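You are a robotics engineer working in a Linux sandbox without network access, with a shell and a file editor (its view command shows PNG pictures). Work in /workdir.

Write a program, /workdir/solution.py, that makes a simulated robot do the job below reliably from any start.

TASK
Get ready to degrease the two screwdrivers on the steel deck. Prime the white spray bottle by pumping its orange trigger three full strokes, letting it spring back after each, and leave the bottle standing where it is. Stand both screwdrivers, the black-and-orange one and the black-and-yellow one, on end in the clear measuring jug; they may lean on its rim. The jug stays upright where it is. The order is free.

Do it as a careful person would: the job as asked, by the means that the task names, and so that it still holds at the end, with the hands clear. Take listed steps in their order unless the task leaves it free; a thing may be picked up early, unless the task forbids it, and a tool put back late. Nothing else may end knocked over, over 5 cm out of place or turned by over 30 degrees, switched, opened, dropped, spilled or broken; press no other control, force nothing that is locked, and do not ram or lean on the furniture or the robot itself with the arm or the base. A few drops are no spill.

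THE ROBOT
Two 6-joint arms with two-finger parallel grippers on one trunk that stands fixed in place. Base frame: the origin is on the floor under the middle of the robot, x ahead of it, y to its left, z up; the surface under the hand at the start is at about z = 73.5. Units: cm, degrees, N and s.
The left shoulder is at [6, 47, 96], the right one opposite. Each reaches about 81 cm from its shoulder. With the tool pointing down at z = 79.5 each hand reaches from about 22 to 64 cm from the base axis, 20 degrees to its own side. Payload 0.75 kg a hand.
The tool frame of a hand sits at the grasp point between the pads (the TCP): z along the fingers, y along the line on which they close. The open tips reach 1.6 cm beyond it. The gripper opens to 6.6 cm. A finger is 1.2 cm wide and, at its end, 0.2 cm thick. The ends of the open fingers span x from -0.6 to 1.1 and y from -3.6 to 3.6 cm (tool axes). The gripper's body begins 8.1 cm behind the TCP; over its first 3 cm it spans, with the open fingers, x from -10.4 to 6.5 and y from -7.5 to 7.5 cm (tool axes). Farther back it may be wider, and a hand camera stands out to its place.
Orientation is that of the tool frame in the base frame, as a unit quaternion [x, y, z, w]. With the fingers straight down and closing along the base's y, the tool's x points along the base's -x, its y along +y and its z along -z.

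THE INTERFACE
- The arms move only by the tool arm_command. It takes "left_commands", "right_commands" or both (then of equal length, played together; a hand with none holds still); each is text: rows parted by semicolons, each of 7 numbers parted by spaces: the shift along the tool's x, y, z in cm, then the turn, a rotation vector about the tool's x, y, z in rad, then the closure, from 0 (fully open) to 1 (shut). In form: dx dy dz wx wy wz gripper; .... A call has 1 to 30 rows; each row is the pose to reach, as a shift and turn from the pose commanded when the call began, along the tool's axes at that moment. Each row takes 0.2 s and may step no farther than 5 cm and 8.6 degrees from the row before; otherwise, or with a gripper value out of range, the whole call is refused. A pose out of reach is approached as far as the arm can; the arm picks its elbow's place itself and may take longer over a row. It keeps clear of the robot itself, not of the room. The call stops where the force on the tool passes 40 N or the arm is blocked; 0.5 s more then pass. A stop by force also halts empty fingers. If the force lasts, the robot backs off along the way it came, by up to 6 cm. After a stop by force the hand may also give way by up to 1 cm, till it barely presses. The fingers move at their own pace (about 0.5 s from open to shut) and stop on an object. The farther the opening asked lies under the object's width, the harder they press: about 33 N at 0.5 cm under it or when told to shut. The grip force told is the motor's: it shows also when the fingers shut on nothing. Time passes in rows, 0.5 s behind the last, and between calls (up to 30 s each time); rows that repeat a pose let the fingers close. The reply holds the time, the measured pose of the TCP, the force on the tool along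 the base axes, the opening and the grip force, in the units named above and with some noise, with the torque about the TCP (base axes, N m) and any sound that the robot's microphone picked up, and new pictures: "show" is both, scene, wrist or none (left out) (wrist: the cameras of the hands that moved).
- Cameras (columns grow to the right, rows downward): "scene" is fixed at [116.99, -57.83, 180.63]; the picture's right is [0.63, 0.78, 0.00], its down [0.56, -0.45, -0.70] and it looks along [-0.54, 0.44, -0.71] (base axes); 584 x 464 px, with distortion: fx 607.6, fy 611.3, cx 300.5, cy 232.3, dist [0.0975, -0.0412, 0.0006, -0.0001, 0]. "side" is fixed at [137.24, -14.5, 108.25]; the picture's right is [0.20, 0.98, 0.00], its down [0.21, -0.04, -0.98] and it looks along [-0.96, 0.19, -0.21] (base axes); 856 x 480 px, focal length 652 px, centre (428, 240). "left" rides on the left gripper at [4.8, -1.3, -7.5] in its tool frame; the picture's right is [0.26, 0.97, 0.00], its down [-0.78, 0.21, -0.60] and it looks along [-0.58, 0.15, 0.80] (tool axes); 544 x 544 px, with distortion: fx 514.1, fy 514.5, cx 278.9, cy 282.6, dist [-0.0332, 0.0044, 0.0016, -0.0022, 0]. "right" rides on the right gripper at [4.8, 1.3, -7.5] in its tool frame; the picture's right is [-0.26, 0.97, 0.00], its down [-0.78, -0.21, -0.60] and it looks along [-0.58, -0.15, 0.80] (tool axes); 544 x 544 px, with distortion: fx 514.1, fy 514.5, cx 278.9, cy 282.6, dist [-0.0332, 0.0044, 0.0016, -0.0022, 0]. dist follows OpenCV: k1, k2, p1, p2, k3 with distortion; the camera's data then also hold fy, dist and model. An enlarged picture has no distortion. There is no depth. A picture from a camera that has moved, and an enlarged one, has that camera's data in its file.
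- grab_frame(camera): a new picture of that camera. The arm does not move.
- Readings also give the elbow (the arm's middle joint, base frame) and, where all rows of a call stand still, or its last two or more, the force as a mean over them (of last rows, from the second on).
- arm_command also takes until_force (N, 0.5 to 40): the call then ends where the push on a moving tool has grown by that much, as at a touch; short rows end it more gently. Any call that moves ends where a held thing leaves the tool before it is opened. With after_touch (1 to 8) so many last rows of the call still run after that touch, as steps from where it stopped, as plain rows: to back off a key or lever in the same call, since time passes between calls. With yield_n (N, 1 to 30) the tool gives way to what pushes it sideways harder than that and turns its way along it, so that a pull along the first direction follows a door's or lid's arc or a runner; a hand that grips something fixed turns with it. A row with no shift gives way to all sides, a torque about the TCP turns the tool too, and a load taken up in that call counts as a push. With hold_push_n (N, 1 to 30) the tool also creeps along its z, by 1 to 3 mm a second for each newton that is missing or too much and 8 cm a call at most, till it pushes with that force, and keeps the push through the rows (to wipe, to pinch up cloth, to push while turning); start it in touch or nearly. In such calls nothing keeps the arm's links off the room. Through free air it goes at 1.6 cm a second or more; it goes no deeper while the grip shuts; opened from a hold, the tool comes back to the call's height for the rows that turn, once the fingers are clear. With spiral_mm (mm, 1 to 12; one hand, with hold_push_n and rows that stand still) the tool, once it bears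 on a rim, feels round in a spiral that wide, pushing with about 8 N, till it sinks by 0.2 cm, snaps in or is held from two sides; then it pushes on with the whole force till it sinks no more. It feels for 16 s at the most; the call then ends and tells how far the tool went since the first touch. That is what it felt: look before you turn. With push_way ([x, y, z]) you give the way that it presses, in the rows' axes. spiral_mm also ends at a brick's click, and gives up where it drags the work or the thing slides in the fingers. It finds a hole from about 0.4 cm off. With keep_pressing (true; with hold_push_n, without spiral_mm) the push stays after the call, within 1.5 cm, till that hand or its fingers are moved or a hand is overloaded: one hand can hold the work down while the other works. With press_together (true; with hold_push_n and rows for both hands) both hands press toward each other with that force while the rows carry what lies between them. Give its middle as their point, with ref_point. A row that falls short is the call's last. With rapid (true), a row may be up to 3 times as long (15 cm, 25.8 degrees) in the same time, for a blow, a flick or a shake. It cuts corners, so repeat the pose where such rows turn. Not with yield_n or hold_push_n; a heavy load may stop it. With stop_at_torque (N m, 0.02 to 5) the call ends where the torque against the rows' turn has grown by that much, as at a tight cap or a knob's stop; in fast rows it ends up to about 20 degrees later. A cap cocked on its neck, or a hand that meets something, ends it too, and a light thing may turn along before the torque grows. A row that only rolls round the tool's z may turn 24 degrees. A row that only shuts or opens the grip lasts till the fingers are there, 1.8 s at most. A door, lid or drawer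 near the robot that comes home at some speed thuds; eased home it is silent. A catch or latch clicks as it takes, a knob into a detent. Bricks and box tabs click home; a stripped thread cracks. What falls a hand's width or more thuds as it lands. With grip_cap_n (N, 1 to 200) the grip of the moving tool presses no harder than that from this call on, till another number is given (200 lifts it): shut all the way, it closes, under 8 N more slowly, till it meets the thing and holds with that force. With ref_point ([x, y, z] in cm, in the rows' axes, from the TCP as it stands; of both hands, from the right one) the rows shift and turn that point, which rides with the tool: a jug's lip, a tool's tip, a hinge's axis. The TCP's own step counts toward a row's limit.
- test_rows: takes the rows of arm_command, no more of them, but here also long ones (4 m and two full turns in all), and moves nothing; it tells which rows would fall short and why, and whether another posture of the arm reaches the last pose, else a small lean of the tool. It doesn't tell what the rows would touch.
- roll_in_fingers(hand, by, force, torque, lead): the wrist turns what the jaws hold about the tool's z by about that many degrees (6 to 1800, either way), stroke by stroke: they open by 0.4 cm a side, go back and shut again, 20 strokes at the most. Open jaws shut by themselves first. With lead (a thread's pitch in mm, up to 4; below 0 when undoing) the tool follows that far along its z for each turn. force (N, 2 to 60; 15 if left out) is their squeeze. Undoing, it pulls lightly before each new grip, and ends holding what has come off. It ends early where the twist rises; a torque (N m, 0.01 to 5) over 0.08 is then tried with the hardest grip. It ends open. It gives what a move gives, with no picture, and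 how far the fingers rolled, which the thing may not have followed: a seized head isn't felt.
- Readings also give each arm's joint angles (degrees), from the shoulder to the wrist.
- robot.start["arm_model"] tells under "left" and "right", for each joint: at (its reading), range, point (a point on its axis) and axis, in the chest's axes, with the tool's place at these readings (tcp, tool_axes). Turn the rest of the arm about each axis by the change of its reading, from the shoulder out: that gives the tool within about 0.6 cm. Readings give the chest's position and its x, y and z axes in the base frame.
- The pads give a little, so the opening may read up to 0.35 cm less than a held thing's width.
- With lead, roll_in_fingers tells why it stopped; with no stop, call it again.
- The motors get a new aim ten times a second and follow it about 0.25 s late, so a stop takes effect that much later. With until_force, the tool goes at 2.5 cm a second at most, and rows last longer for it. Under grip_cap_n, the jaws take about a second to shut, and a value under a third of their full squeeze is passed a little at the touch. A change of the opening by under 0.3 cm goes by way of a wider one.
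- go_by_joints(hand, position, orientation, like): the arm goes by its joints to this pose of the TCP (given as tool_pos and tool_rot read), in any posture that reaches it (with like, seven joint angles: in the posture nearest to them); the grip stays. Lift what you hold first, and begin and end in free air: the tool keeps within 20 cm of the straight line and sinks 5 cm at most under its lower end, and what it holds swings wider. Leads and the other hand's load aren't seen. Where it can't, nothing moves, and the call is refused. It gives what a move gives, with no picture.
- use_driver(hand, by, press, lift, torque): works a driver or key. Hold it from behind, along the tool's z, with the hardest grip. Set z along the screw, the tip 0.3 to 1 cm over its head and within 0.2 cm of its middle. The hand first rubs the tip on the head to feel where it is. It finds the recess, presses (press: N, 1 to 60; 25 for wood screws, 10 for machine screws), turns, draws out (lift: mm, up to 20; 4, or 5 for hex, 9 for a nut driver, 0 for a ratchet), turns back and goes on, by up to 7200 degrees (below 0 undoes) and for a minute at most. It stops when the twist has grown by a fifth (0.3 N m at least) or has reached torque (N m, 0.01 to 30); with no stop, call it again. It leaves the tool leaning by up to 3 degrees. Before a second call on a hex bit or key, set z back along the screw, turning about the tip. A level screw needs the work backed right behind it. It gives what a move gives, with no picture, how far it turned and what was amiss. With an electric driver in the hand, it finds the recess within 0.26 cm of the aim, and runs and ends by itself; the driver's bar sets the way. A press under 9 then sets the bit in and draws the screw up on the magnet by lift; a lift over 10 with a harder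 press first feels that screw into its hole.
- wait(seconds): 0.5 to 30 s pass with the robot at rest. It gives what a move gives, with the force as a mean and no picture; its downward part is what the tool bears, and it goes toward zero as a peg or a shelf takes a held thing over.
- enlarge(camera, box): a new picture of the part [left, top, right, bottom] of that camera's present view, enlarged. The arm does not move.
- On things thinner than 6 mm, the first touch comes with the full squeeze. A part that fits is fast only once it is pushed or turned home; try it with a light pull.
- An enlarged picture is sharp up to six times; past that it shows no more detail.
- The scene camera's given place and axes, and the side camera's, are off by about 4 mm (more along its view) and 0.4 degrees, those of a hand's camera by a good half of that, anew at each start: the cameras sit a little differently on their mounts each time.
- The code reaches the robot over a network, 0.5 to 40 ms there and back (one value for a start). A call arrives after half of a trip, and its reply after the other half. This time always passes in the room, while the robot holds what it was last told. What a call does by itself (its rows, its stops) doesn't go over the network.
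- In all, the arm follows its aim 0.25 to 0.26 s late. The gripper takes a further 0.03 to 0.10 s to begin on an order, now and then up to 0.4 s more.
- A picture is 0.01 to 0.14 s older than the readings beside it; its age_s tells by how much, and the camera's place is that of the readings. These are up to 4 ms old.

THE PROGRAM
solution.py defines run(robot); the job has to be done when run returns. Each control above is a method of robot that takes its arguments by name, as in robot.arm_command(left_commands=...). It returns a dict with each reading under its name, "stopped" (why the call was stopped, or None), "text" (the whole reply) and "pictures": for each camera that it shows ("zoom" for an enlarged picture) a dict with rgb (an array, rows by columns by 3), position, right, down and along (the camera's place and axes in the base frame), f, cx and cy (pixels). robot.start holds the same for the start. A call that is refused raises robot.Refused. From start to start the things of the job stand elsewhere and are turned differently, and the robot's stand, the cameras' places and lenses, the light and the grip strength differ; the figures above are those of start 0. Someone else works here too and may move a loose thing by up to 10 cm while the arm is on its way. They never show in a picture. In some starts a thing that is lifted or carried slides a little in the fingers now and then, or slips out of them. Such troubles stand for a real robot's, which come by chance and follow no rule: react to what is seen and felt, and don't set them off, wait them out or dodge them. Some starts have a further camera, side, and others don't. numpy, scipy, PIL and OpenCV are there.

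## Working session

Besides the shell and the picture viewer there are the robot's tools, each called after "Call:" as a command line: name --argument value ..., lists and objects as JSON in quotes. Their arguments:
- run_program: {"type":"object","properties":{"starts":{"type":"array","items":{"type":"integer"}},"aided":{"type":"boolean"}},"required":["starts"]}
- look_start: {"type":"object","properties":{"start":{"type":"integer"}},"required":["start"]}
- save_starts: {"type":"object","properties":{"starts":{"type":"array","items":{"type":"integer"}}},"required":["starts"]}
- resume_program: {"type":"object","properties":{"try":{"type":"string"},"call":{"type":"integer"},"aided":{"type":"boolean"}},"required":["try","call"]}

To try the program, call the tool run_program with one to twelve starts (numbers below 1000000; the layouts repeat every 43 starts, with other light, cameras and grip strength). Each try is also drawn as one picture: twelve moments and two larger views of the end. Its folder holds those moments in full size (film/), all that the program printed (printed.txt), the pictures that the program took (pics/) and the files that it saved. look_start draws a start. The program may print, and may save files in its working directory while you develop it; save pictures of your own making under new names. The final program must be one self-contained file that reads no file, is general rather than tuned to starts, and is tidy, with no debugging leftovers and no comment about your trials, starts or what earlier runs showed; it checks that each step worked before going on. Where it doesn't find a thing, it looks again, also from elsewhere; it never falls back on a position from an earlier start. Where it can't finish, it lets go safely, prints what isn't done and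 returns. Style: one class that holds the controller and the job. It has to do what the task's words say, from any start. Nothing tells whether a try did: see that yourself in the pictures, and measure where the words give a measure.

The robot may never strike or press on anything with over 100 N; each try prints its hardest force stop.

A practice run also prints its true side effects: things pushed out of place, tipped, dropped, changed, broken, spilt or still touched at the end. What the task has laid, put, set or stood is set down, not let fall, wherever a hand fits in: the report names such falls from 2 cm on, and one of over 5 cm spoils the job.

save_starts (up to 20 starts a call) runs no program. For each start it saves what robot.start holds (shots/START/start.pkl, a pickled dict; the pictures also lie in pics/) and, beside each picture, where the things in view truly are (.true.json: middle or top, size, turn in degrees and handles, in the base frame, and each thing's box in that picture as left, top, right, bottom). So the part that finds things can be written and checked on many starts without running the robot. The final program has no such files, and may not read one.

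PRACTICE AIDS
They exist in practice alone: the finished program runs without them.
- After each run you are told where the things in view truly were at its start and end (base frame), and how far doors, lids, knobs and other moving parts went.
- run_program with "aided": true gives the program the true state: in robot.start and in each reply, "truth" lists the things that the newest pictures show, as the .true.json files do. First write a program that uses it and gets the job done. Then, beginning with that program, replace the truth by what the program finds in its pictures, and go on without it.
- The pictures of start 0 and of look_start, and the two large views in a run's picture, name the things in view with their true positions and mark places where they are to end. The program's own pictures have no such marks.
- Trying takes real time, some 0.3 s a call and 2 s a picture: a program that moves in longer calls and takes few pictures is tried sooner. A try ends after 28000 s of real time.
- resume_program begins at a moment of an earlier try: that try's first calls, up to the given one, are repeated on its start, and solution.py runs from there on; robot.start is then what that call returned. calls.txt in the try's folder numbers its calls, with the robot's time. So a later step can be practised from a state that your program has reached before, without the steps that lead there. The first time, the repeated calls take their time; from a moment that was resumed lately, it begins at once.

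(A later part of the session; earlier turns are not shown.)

View /workdir/runs/017_start66/film.png

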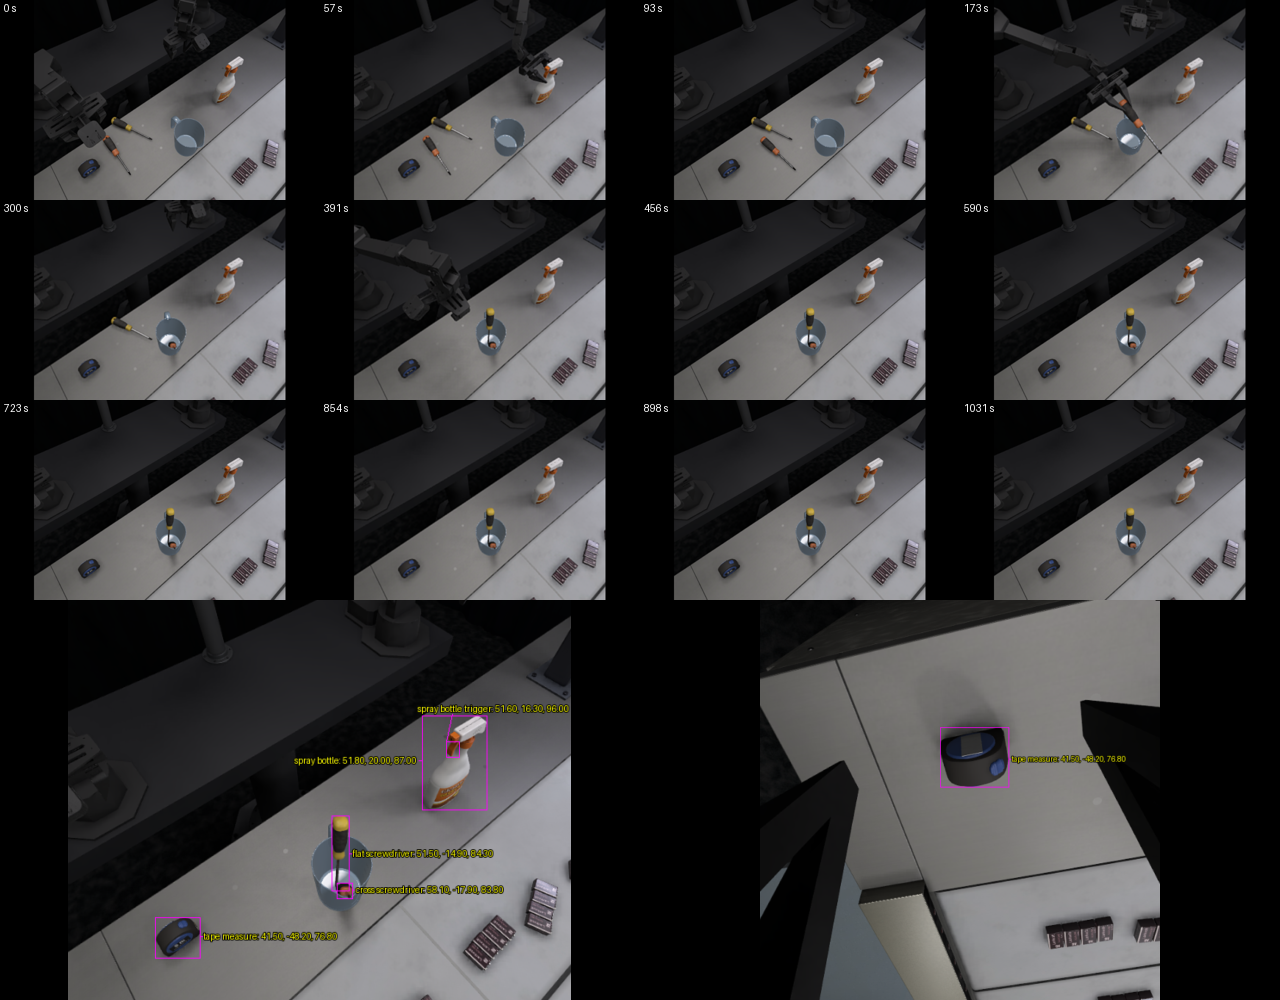

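```bash
cd /workdir && wc -l src/*.py && cat src/e_job.py | head -420
```

```text
   79 src/a_head.py
  107 src/b_shapes.py
  363 src/c_vision.py
  256 src/d_arm.py
  699 src/e_job.py
 1504 total
# ---------------------------------------------------------------- the job

# In the bottle's frame: where the tool stands between trigger and collar, and where the rear finger bears.
PUMP_POINT, COLLAR_BACK = np.array([-1.45, 0, 20.3]), np.array([1.63, 0, 21.2])
PUMP_APPROACH = [(7.5, 0, -14), (2.5, 0, -6.5), (-0.4, 0, -3.6), (-0.4, 0, -2.8), (-0.4, 0, 0)]
# How far a joint's aim has to lie from its angle before it moves down, and up. The shoulder's is for a long reach.
LEADS = rad([[-0.2, -2.3, -0.5, -0.2, -0.2, -0.2], [0.2, -0.1, 0.5, 0.2, 0.2, 0.2]])
# Where the hands stand to search the deck: hand, x, y and the heading in which its camera looks.
VANTAGES = [('right', 27, -45, 0), ('right', 27, -24, 0), ('right', 27, -8, 15), ('right', 47, -36, 90),
            ('right', 47, -26, -90), ('left', 27, 12, -15), ('left', 30, 8, -50), ('left', 47, 36, -90),
            ('left', 27, 38, 0)]
OTHER = dict(zip(HANDS, HANDS[::-1]))


class Job:
    """The controller for both arms, what is known about the deck, and the steps of the job."""

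    def __init__(self, robot):
        self.robot = robot
        self.reading = dict(robot.start)
        self.heard = ''
        self.chance, self.failures = np.random.default_rng(0), 0
        first_views = {camera: camera_of(picture) for camera, picture in robot.start['pictures'].items()}
        self.scene = first_views['scene']
        self.parking = {hand: parking_poses(hand, self.scene['pose'][:3, 3]) for hand in HANDS}
        self.greys = {camera: deck_colour(view) for camera, view in first_views.items()}
        # For each hand: the commanded pose and closure, what its joints' leads have learnt, its load as (name, pose
        # in the tool frame), the poses that take it back to free air, and the errors of its camera's place.
        self.aim = {hand: self.tool(hand) for hand in HANDS}
        self.closure = dict.fromkeys(HANDS, 0.0)
        self.trim = {hand: np.zeros_like(LEADS) for hand in HANDS}
        self.held = dict.fromkeys(HANDS)
        self.way_out = {hand: [] for hand in HANDS}
        self.mounts = {hand: [] for hand in HANDS}
        self.bias = {hand: np.zeros(3) for hand in HANDS}
        # The things' poses, where the scene camera last saw them, which of the poses are its own, and which things
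        # its last picture showed.
        self.things, self.surveyed, self.anchors, self.in_view = {}, {}, set(), set()
        self.handle = np.zeros(len(JUG_YAWS))
        self.missing, self.lifted, self.in_jug = set(SHAPES), set(), set()
        self.strokes = 0

    # ------------------------------------------------------------ readings and moves

    def call(self, control, **arguments):
        reply = getattr(self.robot, control)(**arguments)
        self.reading.update(reply)
        self.heard += str(reply.get('heard') or '')
        return reply

    def tool(self, hand):
        return pose(self.reading[hand + '_tool_pos'], Rotation.from_quat(self.reading[hand + '_tool_rot']).as_rotvec())

    def joints(self, hand):
        return joints_for(hand, self.tool(hand))

    def opening(self, hand):
        return self.reading[hand + '_opening']

    def carried(self, hand):
        """The balls that fill the hand and what it holds."""
        load = [driver_balls(*self.held[hand])] if self.held[hand] else []
        return np.vstack([finger_balls(self.opening(hand)), hand_balls(hand)] + load)

    def whim(self, count=None):
        """Numbers to add to the merits of plans, so that a step that keeps failing is tried in other ways."""
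        return self.chance.uniform(0, max(self.failures - 2, 0), count)

    def send(self, hand, aims, closures):
        """Plays tool poses and closures as rows. Gives the reason if the robot stopped on the way."""
        rows, last = [], self.aim[hand]
        for aim, closure in zip(aims, closures):
            distance, angle = gap(last, aim)
            count = int(max(distance / 4.6, angle / 0.14)) + 1
            rows += [(step, closure) for step in between(last, aim, np.arange(1, count + 1) / count)]
            last = aim
        while rows:
            count = len(rows) if len(rows) <= 30 else min(30, len(rows) - 8)
            batch, rows = rows[:count], rows[count:]
            steps = [(inverse(self.aim[hand]) @ aim, closure) for aim, closure in batch]
            text = ';'.join(' '.join(f'{value:.5f}' for value in (*step[:3, 3], *turn_of(step), closure))
                            for step, closure in steps)
            reply = self.call('arm_command', **{hand + '_commands': text})
            self.aim[hand], self.closure[hand] = batch[-1]
            if reply['stopped']:
                self.aim[hand] = self.tool(hand)
                return reply['stopped']
            if 'out of reach' in reply['text']:
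                self.give_up_move(hand)
        return None

    def give_up_move(self, hand):
        """Ends a move that the arm has not followed, and makes the tool's present pose the commanded one."""
        tool = self.tool(hand)
        like = np.insert(np.degrees(self.joints(hand)) * READING_SIGN[hand], 2, 0)
        self.call('go_by_joints', hand=hand, position=self.reading[hand + '_tool_pos'],
                  orientation=self.reading[hand + '_tool_rot'], like=like.tolist())
        self.aim[hand] = tool
        raise RuntimeError(f'the {hand} arm did not get where it was sent')

    def follow(self, hand, path, closures=None, learn=False, may_stop=False):
        """Moves along joint angles. Each joint's aim leads it by what friction and sag take, which it may learn."""
        now = self.joints(hand)
        lead = wrap(joints_for(hand, self.aim[hand]) - now)
        aims = []
        for joints, tool in zip(path, links(hand, path)[2]):
            reach = np.clip((np.linalg.norm((tool[:3, 3] - SHOULDER[hand])[:2]) - 15) / 35, 0.15, 1.2)
            down, up = LEADS * (1, reach, 1, 1, 1, 1) + self.trim[hand]
            lead = np.clip(lead + 10 * (joints - now), np.minimum(down, up - 1e-3), up)
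            aims.append(joints + lead)
            now = joints
        closures = [self.closure[hand]] * len(path) if closures is None else list(closures)
        stopped = self.send(hand, links(hand, aims + aims[-1:])[2], closures + closures[-1:])
        if stopped and not may_stop:
            raise RuntimeError(f'the {hand} arm was stopped: {stopped}')
        if not stopped and gap(self.tool(hand), links(hand, now)[2])[0] > 3:
            self.give_up_move(hand)
        if learn and not stopped:
            miss = 0.7 * np.clip(wrap(now - self.joints(hand)), -0.012, 0.012)
            self.trim[hand] = np.clip(self.trim[hand] + miss * [lead <= down, lead >= up], -rad(1.5), rad(1.5))
        return stopped

    def line(self, hand, goals, pace):
        """Joint angles along straight lines from the tool through these poses, about pace (cm) apart."""
        frames, last = [], self.tool(hand)
        for goal in goals:
            distance, angle = gap(last, goal)
            count = int(max(distance, 25 * angle) / pace) + 1
            shares = np.arange(1.0, count + 1)
            if goal is goals[-1]:
                shares = np.append(shares[:-1], count - np.array([0.4, 0.1, 0]))
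            frames.extend(between(last, goal, shares / count))
            last = goal
        path = joints_for(hand, np.array(frames))
        if leeway(path).min() < -rad(2) or np.abs(np.diff([self.joints(hand), *path], axis=0)).max() > 0.6:
            raise RuntimeError(f'the {hand} arm cannot follow a straight line there')
        return path

    def glide(self, hand, *goals, pace=1.5, within=np.inf):
        """Moves the tool in straight lines through these poses, and corrects it till it is within so much of the
        last one along each of its axes."""
        self.follow(hand, self.line(hand, goals, pace), learn=pace <= 1.5)
        for _ in range(3):
            if np.all(np.abs((inverse(goals[-1]) @ self.tool(hand))[:3, 3]) < within):
                break
            self.follow(hand, self.line(hand, goals[-1:], pace), learn=True)

    def obstacles(self, hand, skip=None):
        """A tree of points on everything that this hand must not touch."""
        clouds = [place(frame, SKINS[name]) for name, frame in self.things.items() if name != skip]
        if 'jug' in self.things:
            yaws = JUG_YAWS[self.handle > self.handle.max() - 1.5]
            clouds.append(place(pose(self.things['jug'][:3, 3]) @ turned(Z, yaws), JUG_TRIM).reshape(-1, 3))
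        if not {'bottle', 'jug'} <= set(self.things):
            clouds.append(np.mgrid[34:68:2, -60:42:2, DECK + 27:DECK + 28].reshape(3, -1).T)
        centres, radii = arm_balls(OTHER[hand], self.joints(OTHER[hand]), self.carried(OTHER[hand]))
        clouds.append((centres[:, None] + radii[:, None, None] * np.vstack([np.eye(3), -np.eye(3)])).reshape(-1, 3))
        return cKDTree(np.vstack(clouds))

    def back_out(self, hand):
        """Takes the tool out from among things, by the poses that were kept for that."""
        way, self.way_out[hand] = self.way_out[hand], []
        if way:
            self.glide(hand, *way, pace=0.8)

    def travel(self, hand, goal):
        """Takes the tool to a pose on a way that keeps clear of things."""
        self.back_out(hand)
        corners = route(hand, self.joints(hand), joints_for(hand, goal), self.carried(hand), bool(self.held[hand]),
                        self.obstacles(hand), self.chance)
        if corners is None:
            raise RuntimeError(f'the {hand} arm finds no free way')
        fine = sweep(corners, 0.25)
        tools = links(hand, fine)[2]
        turns = Rotation.from_matrix(np.swapaxes(tools[:-1, :3, :3], 1, 2) @ tools[1:, :3, :3]).magnitude()
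        effort = np.maximum.reduce([np.linalg.norm(np.diff(tools[:, :3, 3], axis=0), axis=1) / 3.5, turns / 0.125,
                                    np.abs(np.diff(fine, axis=0)).max(1) / 0.16])
        run = np.append(0, np.cumsum(effort))
        speeds = np.ones(int(run[-1]) + 4)
        speeds[:2], speeds[-2:] = (0.3, 0.7), (0.6, 0.25)
        self.follow(hand, fine[np.searchsorted(run, np.cumsum(speeds) / speeds.sum() * run[-1]).clip(0, len(run) - 1)])

    def set_opening(self, hand, opening):
        self.send(hand, [self.aim[hand]] * 3, [1 - min(opening / WIDEST, 1)] * 3)

    def park(self, hand):
        """Takes a hand out of the way, and opens it if it is empty."""
        corner, *farther = self.parking[hand]
        if np.any(np.array(gap(self.tool(hand), self.parking[hand][-1])) > (4, 0.5)):
            self.travel(hand, corner)
            if farther:
                self.way_out[hand] = [corner]
                self.glide(hand, *farther, pace=3)
        if self.closure[hand] > 0 and not self.held[hand]:
            self.set_opening(hand, WIDEST)

    def draw_back(self):
        """Takes both hands from where they start, which may be beside the post, to the deck's near corners."""
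        for hand in HANDS:
            tool = self.tool(hand)
            x, y, z = tool[:3, 3]
            stops = (x, min(y, 52), z), (min(x, 30), min(y, 52), max(z, 104)), self.parking[hand][0, :3, 3]
            self.glide(hand, *(shifted(tool, stop - tool[:3, 3]) for stop in stops), pace=3)

    # ------------------------------------------------------------ looking

    def scene_view(self, centre=None, radius=0.0):
        """A new view from the scene camera; with a centre, enlarged to so many cm around it. None if it is outside."""
        if centre is None:
            picture = self.call('grab_frame', camera='scene')['pictures']['scene']
        else:
            pixel, depth = project(self.scene, centre)
            half = radius * self.scene['lens'][0, 0] / max(depth, 20)
            box = np.clip([pixel - half, pixel + half], 0, self.scene['seen'].shape[::-1])
            if (box[1] - box[0]).min() < 0.8 * half:
                return None
            picture = self.call('enlarge', camera='scene', box=[int(side) for side in box.ravel()])['pictures']['zoom']
        return classify(camera_of(picture), self.greys['scene'])

    def hand_view(self, hand):
        """A new view from a hand's camera, with the fingers masked. Open fingers tell how the camera is mounted."""
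        view = classify(camera_of(self.call('grab_frame', camera=hand)['pictures'][hand]), self.greys[hand])
        tool, fingers = self.tool(hand), finger_shape(self.opening(hand))
        if self.opening(hand) > WIDEST - 0.2:
            shift, share = fit(view, fingers, lambda numbers: tool @ pose(numbers), [0.25] * 3, ('dark',), 30)
            if share > 0.6:
                self.mounts[hand].append(shift)
        if self.mounts[hand]:
            view['pose'] = shifted(view['pose'], -tool[:3, :3] @ np.median(self.mounts[hand], 0))
        view['pivot'] = tool[:3, 3]
        mask(view, fingers, tool)
        return view

    def note(self, name, frame, sighting=None):
        """Keeps where a thing was seen. Without a sighting on the deck, it is a screwdriver in the jug."""
        if name == 'jug':
            stayed = name in self.things and not moved(name, self.things[name], frame, 3)
            self.handle = 0.7 * self.handle * stayed + sighting['handle']
            for inside in self.in_jug:
                self.things[inside] = shifted(self.things[inside], frame[:3, 3] - self.things[name][:3, 3])
        if sighting is None:
            self.in_jug.add(name)
        self.things[name] = frame
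        self.missing.discard(name)
        self.anchors.discard(name)

    def forget(self, name):
        """Takes a thing as missing, to be looked for afresh. Its last pose is still kept clear of."""
        self.missing.add(name)
        self.in_jug.discard(name)
        self.surveyed.pop(name, None)

    def loose_things(self):
        held = [load[0] for load in self.held.values() if load]
        return [name for name in SHAPES if name not in self.in_jug and name not in held]

    def unaccounted(self):
        """The screwdrivers that have left the fingers and have not been seen since."""
        return [name for name in self.loose_things() if name in self.lifted & self.missing]

    def survey(self):
        """Looks at the deck with the scene camera. A sighting that repeats the last one tells nothing new."""
        wide, self.in_view = self.scene_view(), set()
        for name in self.loose_things():
            rough = sight(wide, name)
            close = rough and rough['score'] > 0.1 and self.scene_view(place(rough['pose'], ANCHOR[name]), 17)
            fine = close and sight(close, name, rough['state'][:2], (12, 12))
            if not counts(name, fine, 0.8):
                continue
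            self.in_view.add(name)
            if name not in self.surveyed or moved(name, self.surveyed[name], fine['pose'], 0.8):
                self.note(name, fine['pose'], fine)
                self.surveyed[name] = fine['pose']
                self.anchors.add(name)
        close = self.unaccounted() and self.scene_view(self.things['jug'][:3, 3] + JUG_HEIGHT * Z, 14)
        for name in self.unaccounted() if close else []:
            seen = sight_standing(close, name, self.things['jug'])
            if seen['score'] > LIKELY:
                self.note(name, seen['pose'])

    def look_from(self, hand, target=None):
        """Notes the things that a hand's camera sees, and gives their sightings in that arm's own terms.

        It overrules the scene camera about its target, and about things that the scene camera doesn't see now.
        """
        view = self.hand_view(hand)
        sightings = {name: sight(view, name) for name in self.loose_things()}
        if target and not counts(target, sightings[target], 0.4):
            sightings[target] = sight_near(view, target, self.things[target])
        sightings = {name: seen for name, seen in sightings.items()
                     if counts(name, seen, 0.4 if name == target else 0.6)}
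        frames = {name: resting(name, *seen['state']) for name, seen in sightings.items()}
        ranges = {name: gap(frame, self.tool(hand))[0] for name, frame in frames.items()}
        anchors = self.anchors - self.missing
        doubts = {name: 3 + (0.12 if name in self.in_view else 0.06) * ranges[name] for name in ranges}
        agreed = [name for name in sorted(ranges, key=ranges.get)
                  if name in anchors and not moved(name, self.things[name], frames[name], doubts[name])]
        if agreed:
            self.bias[hand] = self.things[agreed[0]][:3, 3] - frames[agreed[0]][:3, 3]
        for name, seen in sightings.items():
            if name not in agreed and (name == target or name not in anchors & self.in_view):
                self.note(name, shifted(frames[name], self.bias[hand]), seen)
                if name != target and name in anchors:
                    del self.surveyed[name]
        for name in self.unaccounted() if 'jug' in sightings else []:
            jug = sightings['jug']['pose']
            seen = sight_standing(view, name, jug)
            if seen['score'] > LIKELY:
                self.note(name, shifted(seen['pose'], self.things['jug'][:3, 3] - jug[:3, 3]))
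        return sightings

    def search(self, names):
        """Looks at the deck, and then from above with the hands' cameras while any of these things is missing."""
        for hand in HANDS if self.missing & set(names) else []:
            self.park(hand)
        self.survey()
        for hand, x, y, way in VANTAGES:
            if self.missing & set(names) and not self.held[hand]:
                self.park(OTHER[hand])
                self.travel(hand, pose((x, y, 106), rad(way) * Z) @ pose(turn=np.pi * Y))
                self.look_from(hand)

    def locate(self, *names):
        self.search(names)
        for name in self.missing & set(names):
            self.forget(name)
            raise RuntimeError(f'the {name} was not found')

    def approach(self, hand, name, stops, opening=WIDEST):
        """Takes the hand to the first of these poses in a thing's frame, and sees from there that the others can
        still be reached. Gives the thing's pose in that arm's own terms."""
        expected = self.things[name]
        self.park(OTHER[hand])
        self.travel(hand, expected @ stops[0])
        self.survey()
        seen = self.look_from(hand, name).get(name)
        if seen is None and not moved(name, expected, self.things[name], 2):
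            self.missing.add(name)
        if seen is None or moved(name, expected, self.things[name], 4.5):
            raise RuntimeError(f'the {name} is not where it was')
        carried = np.vstack([finger_balls(opening), hand_balls(hand)])
        if rate_poses(hand, (self.things[name] @ stops)[None], carried, self.obstacles(hand, name))[1] < 0.2:
            raise RuntimeError(f'the way to the {name} is no longer free')
        self.way_out[hand] = [self.tool(hand)]
        return seen['pose']

    def follow_thing(self, hand, name, frame):
        """The pose of a thing that the hand's camera has just seen at about this one."""
        seen = track(self.hand_view(hand), name, frame, 0.8, rad(2))
        if seen['score'] < LIKELY:
            raise RuntimeError(f'the {name} was lost from sight')
        return seen['pose']

    # ------------------------------------------------------------ the bottle

    def plan_pumping(self):
        """The hand and its pose in the bottle's frame, with the trigger and the collar between the fingers."""
        kinds = list(itertools.product((-1, 1), rad([0, 12, 24])))
        grips = np.array([pose(PUMP_POINT, way * np.pi / 2 * Z) @ pose(turn=(np.pi / 2 + pitch) * Y)
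                          @ pose(turn=np.pi * Z) for way, pitch in kinds])
        bottle, options = self.things['bottle'], []
        tools = np.array([[bottle @ grip @ pose(offset) for offset in PUMP_APPROACH]
                          + self.way_from_trigger(bottle, grip) for grip in grips])
        for hand in HANDS:
            spare, room = rate_poses(hand, tools, self.carried(hand), self.obstacles(hand, 'bottle'))
            options += [(min(free, 3) + min(slack / rad(20), 1) - 2 * pitch + self.whim(), hand, grip)
                        for (_, pitch), grip, slack, free in zip(kinds, grips, spare, room)
                        if slack > rad(3) and free > 0.5]
        if not options:
            raise RuntimeError('no hand can reach the trigger')
        return max(options, key=lambda option: option[0])[1:]

    def see_head(self, hand, bottle):
        """The bottle's pose, shifted to where the hand's camera sees its head."""
        return shifted(bottle, place(self.follow_thing(hand, 'bottle', bottle), PUMP_POINT) - place(bottle, PUMP_POINT))

    def reach_trigger(self, hand, grip):
        """Leads the open fingers round the trigger by the hand's camera, and gives the bottle's pose as seen."""
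        bottle = self.approach(hand, 'bottle', np.array([grip @ pose(offset) for offset in PUMP_APPROACH]))
        self.glide(hand, bottle @ grip @ pose(PUMP_APPROACH[1]), pace=1.0, within=0.6)
        bottle = self.follow_thing(hand, 'bottle', bottle)
        self.way_out[hand].insert(0, self.tool(hand))
        for offset in PUMP_APPROACH[2:-1]:
            self.glide(hand, bottle @ grip @ pose(offset), pace=1.0, within=(0.25, 0.12, 0.4))
            bottle = self.see_head(hand, bottle)
        self.glide(hand, bottle @ grip @ pose(PUMP_APPROACH[-1]), pace=0.5, within=(0.4, 0.25, 0.4))
        return self.centre_on_trigger(hand, bottle, grip)

    def centre_on_trigger(self, hand, bottle, grip):
        """Sets the open fingers so that neither touches the bottle, which may have crept and lean on one."""
        for _ in range(8):
            self.way_out[hand] = self.way_from_trigger(bottle, grip)
            bottle = self.see_head(hand, bottle)
            off = place(inverse(bottle), self.tool(hand)[:3, 3]) - PUMP_POINT
            if np.all(np.abs(off) < (0.17, 0.45, 0.25)):
                break
            self.glide(hand, bottle @ grip, pace=0.5, within=(0.22, 0.13, 0.4))
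        return bottle

    def squeeze(self, hand, bottle, grip, closures):
        """Works the fingers while the hand shifts and rolls, so that one stays on the collar and the other
        follows the trigger's arc."""
        shares = np.clip((np.array(closures) - 0.1) / 0.22, 0, 1)
        tools = np.array([bottle @ pose(COLLAR_BACK, -rad(2.5) * share * Y) @ pose(0.75 * share * X - COLLAR_BACK)
                          @ grip for share in shares])
        if self.follow(hand, joints_for(hand, tools), closures, may_stop=True):
            self.follow(hand, joints_for(hand, tools[-3:]), closures[-3:], may_stop=True)
            self.set_opening(hand, WIDEST * (1 - closures[-1]))

    def stroke_is_full(self, hand, bottle):
        """The pump clicks at the end of its stroke. Failing that, the jaws' width and the picture have to agree."""
        if 'click' in self.heard:
            return True
        if not 3.9 < self.opening(hand) < 5.0:
            return False
        view = self.hand_view(hand)
        full, short = (track(view, 'bottle', bottle, 0.8, rad(2), bottle_shape(pull))['score']
                       for pull in (STROKE, 0.7 * STROKE))
        return full > max(short, LIKELY)
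```

```bash
cd /workdir && sed -n 420,700p src/e_job.py
```

```text
    @staticmethod
    def way_from_trigger(bottle, grip):
        """Poses that lower the fingers to the thin neck, well under the trigger, and draw them off."""
        below = bottle @ pose((0.7, 0, -2.3)) @ grip
        return [bottle @ pose(-1.4 * Z) @ grip, below, shifted(below @ pose(-3.5 * Z), -0.8 * Z), below @ pose(-7 * Z),
                bottle @ grip @ pose(PUMP_APPROACH[0])]

    def leave_trigger(self, hand):
        """Draws the fingers off once they are low enough, and finds where the bottle now stands."""
        way, self.way_out[hand] = self.way_out[hand][:2], self.way_out[hand][2:]
        self.glide(hand, *way, pace=0.4, within=(0.25, 0.4, 1))
        self.park(hand)
        self.forget('bottle')
        self.locate('bottle')

    def prime(self):
        self.locate('bottle')
        hand, grip = self.plan_pumping()
        bottle = self.reach_trigger(hand, grip)
        steps = np.arange(0.07, 0.4, 0.06)
        while self.strokes < 3:
            self.heard = ''
            self.squeeze(hand, bottle, grip, [*steps, 1, 1])
            full = self.stroke_is_full(hand, bottle)
            self.strokes += full
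            self.squeeze(hand, bottle, grip, [*steps[::-1], 0, 0])
            bottle = self.centre_on_trigger(hand, bottle, grip)
            if not full:
                raise RuntimeError('the trigger did not go all the way')
        self.leave_trigger(hand)

    # ------------------------------------------------------------ the screwdrivers

    def plan_standing(self, hand, name, in_hand):
        others = [place(self.things[other], SKINS[other]) for other in self.in_jug]
        return stand_option(hand, name, in_hand, self.things['jug'], self.obstacles(hand, name),
                            cKDTree(np.vstack(others)) if others else None, self.scene['pose'][:3, 3], self.whim)

    def plan_grasp(self, name, lying):
        """The best (merit, hand, grip, opening) for both picking and standing a screwdriver, or None.

        A grip that cannot stand it has a merit under zero. It serves to lay it in a better place.
        """
        options, kinds, plans = [], set(), []
        for grips in (USUAL_GRIPS, AWKWARD_GRIPS):
            if max((option[0] for option in options), default=0) < 2 or self.failures > 2:
                options += [(merit + self.whim(), hand, grip, opening) for hand in HANDS
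                            for merit, grip, opening in grasp_options(hand, lying, self.obstacles(hand, name), grips)]
        for merit, hand, grip, opening in sorted(options, key=lambda option: -option[0]):
            kind = hand, round(grip[0, 2], 1), grip[0, 0] > 0, round(grip[0, 3])
            if kind not in kinds and len(plans) < 40 and sum(plan[0] > 0 for plan in plans) < 10:
                kinds.add(kind)
                stand = self.plan_standing(hand, name, inverse(grip))
                plans.append((merit + (stand[0] + 20 if stand else -20), hand, grip, opening))
        return max(plans, key=lambda plan: plan[0], default=None)

    def pick_up(self, name):
        """Grips a screwdriver's handle by the hand's camera and lifts it. Gives the hand."""
        plan = self.plan_grasp(name, self.things[name])
        if plan is None:
            raise RuntimeError(f'no hand can reach the {name}')
        _, hand, grip, opening = plan
        stops = grasp_stops(grip)
        lying = self.approach(hand, name, stops, opening)
        self.glide(hand, lying @ stops[1], within=0.6)
        lying = self.follow_thing(hand, name, lying)
        self.way_out[hand].insert(0, self.tool(hand))
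        if opening < WIDEST:
            self.set_opening(hand, opening)
        self.glide(hand, *(lying @ stops[2:]), pace=0.8, within=0.3)
        self.set_opening(hand, 0)
        self.forget(name)
        miss = (inverse(self.tool(hand)) @ lying)[:3, 3] - inverse(grip)[:3, 3]
        self.held[hand] = name, shifted(inverse(grip), miss * (1, 0, 1))
        self.check_grip(hand)
        self.lifted.add(name)
        del self.things[name]
        self.way_out[hand] = [shifted(self.tool(hand), 8 * Z)]
        self.back_out(hand)
        return hand

    def check_grip(self, hand):
        if not 2.0 < self.opening(hand) < 3.9:
            name, self.held[hand] = self.held[hand][0], None
            raise RuntimeError(f'the {name} is not in the fingers')

    def see_load(self, hand):
        """Checks that the screwdriver is still held, and sees how it lies in the fingers. Gives the view."""
        self.check_grip(hand)
        name, in_hand = self.held[hand]
        view, tool = self.hand_view(hand), self.tool(hand)

        def near(guess):
            return match(view, name, lambda numbers: tool @ pose(numbers[:3], numbers[3:]) @ guess,
                         [0.8, 0.15, 0.4, rad(1.5), rad(6), rad(1.5)], 1.0)

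        seen = near(in_hand)
        if seen['score'] < SURE:
            slides = [pose(turn=swing * Y) @ in_hand @ pose(along * X) for swing in rad([-30, -15, 0, 15, 30])
                      for along in (-1.5, 0, 1.5)]
            seen = max([seen] + [near(guess) for guess in slides], key=lambda found: found['score'])
        if seen['score'] > LIKELY:
            self.held[hand] = name, inverse(tool) @ seen['pose']
        mask(view, SHAPES[name], tool @ self.held[hand][1])
        return view

    def see_error(self, hand, error):
        """What takes poses near the jug into this arm's own terms, given a guess at it; None if no camera sees the
        jug. The hand's camera sees the rim under the screwdriver, and the scene camera sees both from the side."""
        view, jug = self.see_load(hand), self.things['jug']
        name, in_hand = self.held[hand]
        for inside in self.in_jug:
            mask(view, SHAPES[inside], error @ self.things[inside])
        rim = sight_rim(view, error @ jug, rad(1.5))
        by_hand = rim['pose'] @ inverse(jug) if rim and rim['score'] > SURE else None
        view = 'jug' in self.anchors and self.scene_view(jug[:3, 3] + 19 * Z, 22)
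        seen = view and sight_rim(view, jug, 0)
        if not seen:
            return by_hand
        if seen['score'] < LIKELY or moved('jug', jug, seen['pose'], 1.5):
            self.forget('jug')
            raise RuntimeError('the jug is not where it was')
        error, driver = error if by_hand is None else by_hand, self.tool(hand) @ in_hand
        fingers = [(None, place(inverse(in_hand), points)) for _, points in finger_shape(self.opening(hand))]
        shifts = np.mgrid[-5:5.1:0.5, -5:5.1:0.5, :1].T.reshape(-1, 3)
        seen = seek(view, name, [shifted(inverse(error) @ driver, shift) for shift in shifts], SHAPES[name] + fingers)
        return driver @ inverse(seen['pose']) if seen['score'] > LIKELY else error

    def touch_down(self, hand, goal):
        """Lowers the tool in short steps, from a little above this pose, till what it holds bears on something."""
        self.glide(hand, shifted(goal, Z), pace=0.8, within=0.5)
        for up in (0.3, -0.4, -1.1):
            height = self.tool(hand)[2, 3]
            self.follow(hand, self.line(hand, [shifted(goal, up * Z)], 0.4))
            if height - self.tool(hand)[2, 3] < 0.3 and self.tool(hand)[2, 3] - goal[2, 3] > up + 0.4:
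                break
        self.follow(hand, [self.joints(hand)])

    def let_go(self, hand, way_out):
        """Opens the fingers, draws them off and finds where the screwdriver has come to rest."""
        name, in_hand = self.held[hand]
        self.things[name] = self.tool(hand) @ in_hand
        self.set_opening(hand, RELEASE_OPENING)
        self.held[hand], self.way_out[hand] = None, way_out
        self.park(hand)
        self.locate(name)

    def lay_down(self, hand):
        """Lays the held screwdriver on the deck, in a free place from which it can be taken to the jug."""
        self.back_out(hand)
        self.see_load(hand)
        name, in_hand = self.held[hand]
        options = lay_options(hand, name, in_hand, self.obstacles(hand))
        if not options:
            raise RuntimeError(f'there is no place to lay the {name} down')
        _, goal = max(options[:60:5], key=lambda option: (self.plan_grasp(name, option[0]) or [-np.inf])[0])
        self.travel(hand, shifted(goal, 8 * Z))
        self.way_out[hand] = [self.tool(hand)]
        self.touch_down(hand, goal)
        self.let_go(hand, [self.tool(hand) @ pose(-7 * Z)])

    def carry_over_jug(self, hand):
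        """Brings the held screwdriver above the jug. Gives the pose in which it is to stand, or None if the hand
        cannot stand it as it holds it."""
        name = self.held[hand][0]
        self.back_out(hand)
        self.see_load(hand)
        self.locate('jug')
        for _ in range(4):
            before, in_hand = dict(self.things), self.held[hand][1]
            option = self.plan_standing(hand, name, in_hand)
            if option is None:
                return None
            _, tip, side, spin = option
            upright, leaning = (standing(name, self.things['jug'], tip, side, short) @ turned(X, spin)
                                for short in (1.5, 0.5))
            self.travel(hand, shifted(upright, HOVER * Z) @ inverse(in_hand))
            self.see_load(hand)
            self.survey()
            slide, swing = gap(in_hand, self.held[hand][1])
            near = [other for other, frame in self.things.items() if gap(frame, self.things['jug'])[0] < 25]
            if slide < 1 and swing < rad(10) and not any(
                    other not in before or moved(other, before[other], self.things[other], 2) for other in near):
                return upright, leaning
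        raise RuntimeError(f'the {name} could not be brought over the jug')

    def lower_into_jug(self, hand, upright, leaning):
        """Lowers the screwdriver through the jug's mouth, leans it toward the rim and sets it on the floor."""
        error = np.eye(4)
        for _ in range(5):
            error = self.see_error(hand, error)
            if error is None:
                self.forget('jug')
                raise RuntimeError('the jug is not to be seen under the screwdriver')
            above = error @ shifted(upright, HOVER * Z) @ inverse(self.held[hand][1])
            if gap(self.tool(hand), above)[0] < 1:
                break
            self.glide(hand, above, within=0.5)
        self.way_out[hand] = [self.tool(hand)]
        self.glide(hand, error @ shifted(upright, 6 * Z) @ inverse(self.held[hand][1]), within=0.5)
        seen = self.see_error(hand, error)
        if seen is not None:
            if gap(seen @ upright, error @ upright)[0] > 2.5:
                raise RuntimeError('the jug is not where it was')
            error = seen
        self.touch_down(hand, error @ leaning @ inverse(self.held[hand][1]))
        self.let_go(hand, [shifted(self.tool(hand) @ pose(-7 * Z), 2.8 * Z)])

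    def stand(self, name):
        hand = next((hand for hand in HANDS if self.held[hand]), None)
        if hand is None:
            self.locate(name, 'jug')
            if name in self.in_jug:
                return
            hand = self.pick_up(name)
        if self.held[hand][0] == name and (poses := self.carry_over_jug(hand)):
            self.lower_into_jug(hand, *poses)
        else:
            self.lay_down(hand)

    # ------------------------------------------------------------ the whole

    def attempt(self, step, *arguments):
        """Runs a step, and tells whether it ran through. Says what stopped it."""
        try:
            step(*arguments)
            return True
        except (RuntimeError, self.robot.Refused) as trouble:
            print(f'Trouble: {trouble}.')
            return False

    def recover(self, hand):
        """Frees a hand after trouble. It keeps a screwdriver that it still holds."""
        if self.held[hand]:
            self.attempt(self.check_grip, hand)
        if not self.held[hand] and self.closure[hand] > 0:
            self.set_opening(hand, self.opening(hand) + 2.2)
        self.back_out(hand)
        if not self.held[hand]:
            self.park(hand)

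    def work(self, done, step, *arguments):
        """Repeats a step till it is done, a few times at most. It ends with both hands empty and parked."""
        self.failures = 0
        for _ in range(6):
            if not done() and not self.attempt(step, *arguments):
                self.failures += 1
                for hand in HANDS:
                    self.attempt(self.recover, hand)
        for hand in HANDS * 2:
            if not self.attempt(self.lay_down if self.held[hand] else self.park, hand):
                self.attempt(self.recover, hand)

    def check_all(self):
        """Looks afresh at the bottle, the jug and the screwdrivers in it."""
        for name in ('bottle', 'jug', *self.in_jug):
            self.forget(name)
        self.locate('bottle', 'jug', *DRIVERS)

    def run(self):
        self.attempt(self.draw_back)
        self.attempt(self.search, SHAPES)
        for _ in range(3):
            self.work(lambda: self.strokes == 3, self.prime)
            for name in DRIVERS:
                self.work(lambda: name in self.in_jug, self.stand, name)
            self.attempt(self.check_all)
            if self.strokes == 3 and self.in_jug == set(DRIVERS):
                break
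        for hand in HANDS:
            self.attempt(self.park, hand)
        undone = [f'the bottle has had {self.strokes} of its 3 strokes'] * (self.strokes < 3)
        undone += [f'the {name} is not seen standing in the jug' for name in DRIVERS if name not in self.in_jug]
        undone += [f'the {name} is not seen upright' for name in ('bottle', 'jug') if name in self.missing]
        print('Not done: ' + '; '.join(undone) + '.' if undone else 'Done.')


def run(robot):
    Job(robot).run()
```

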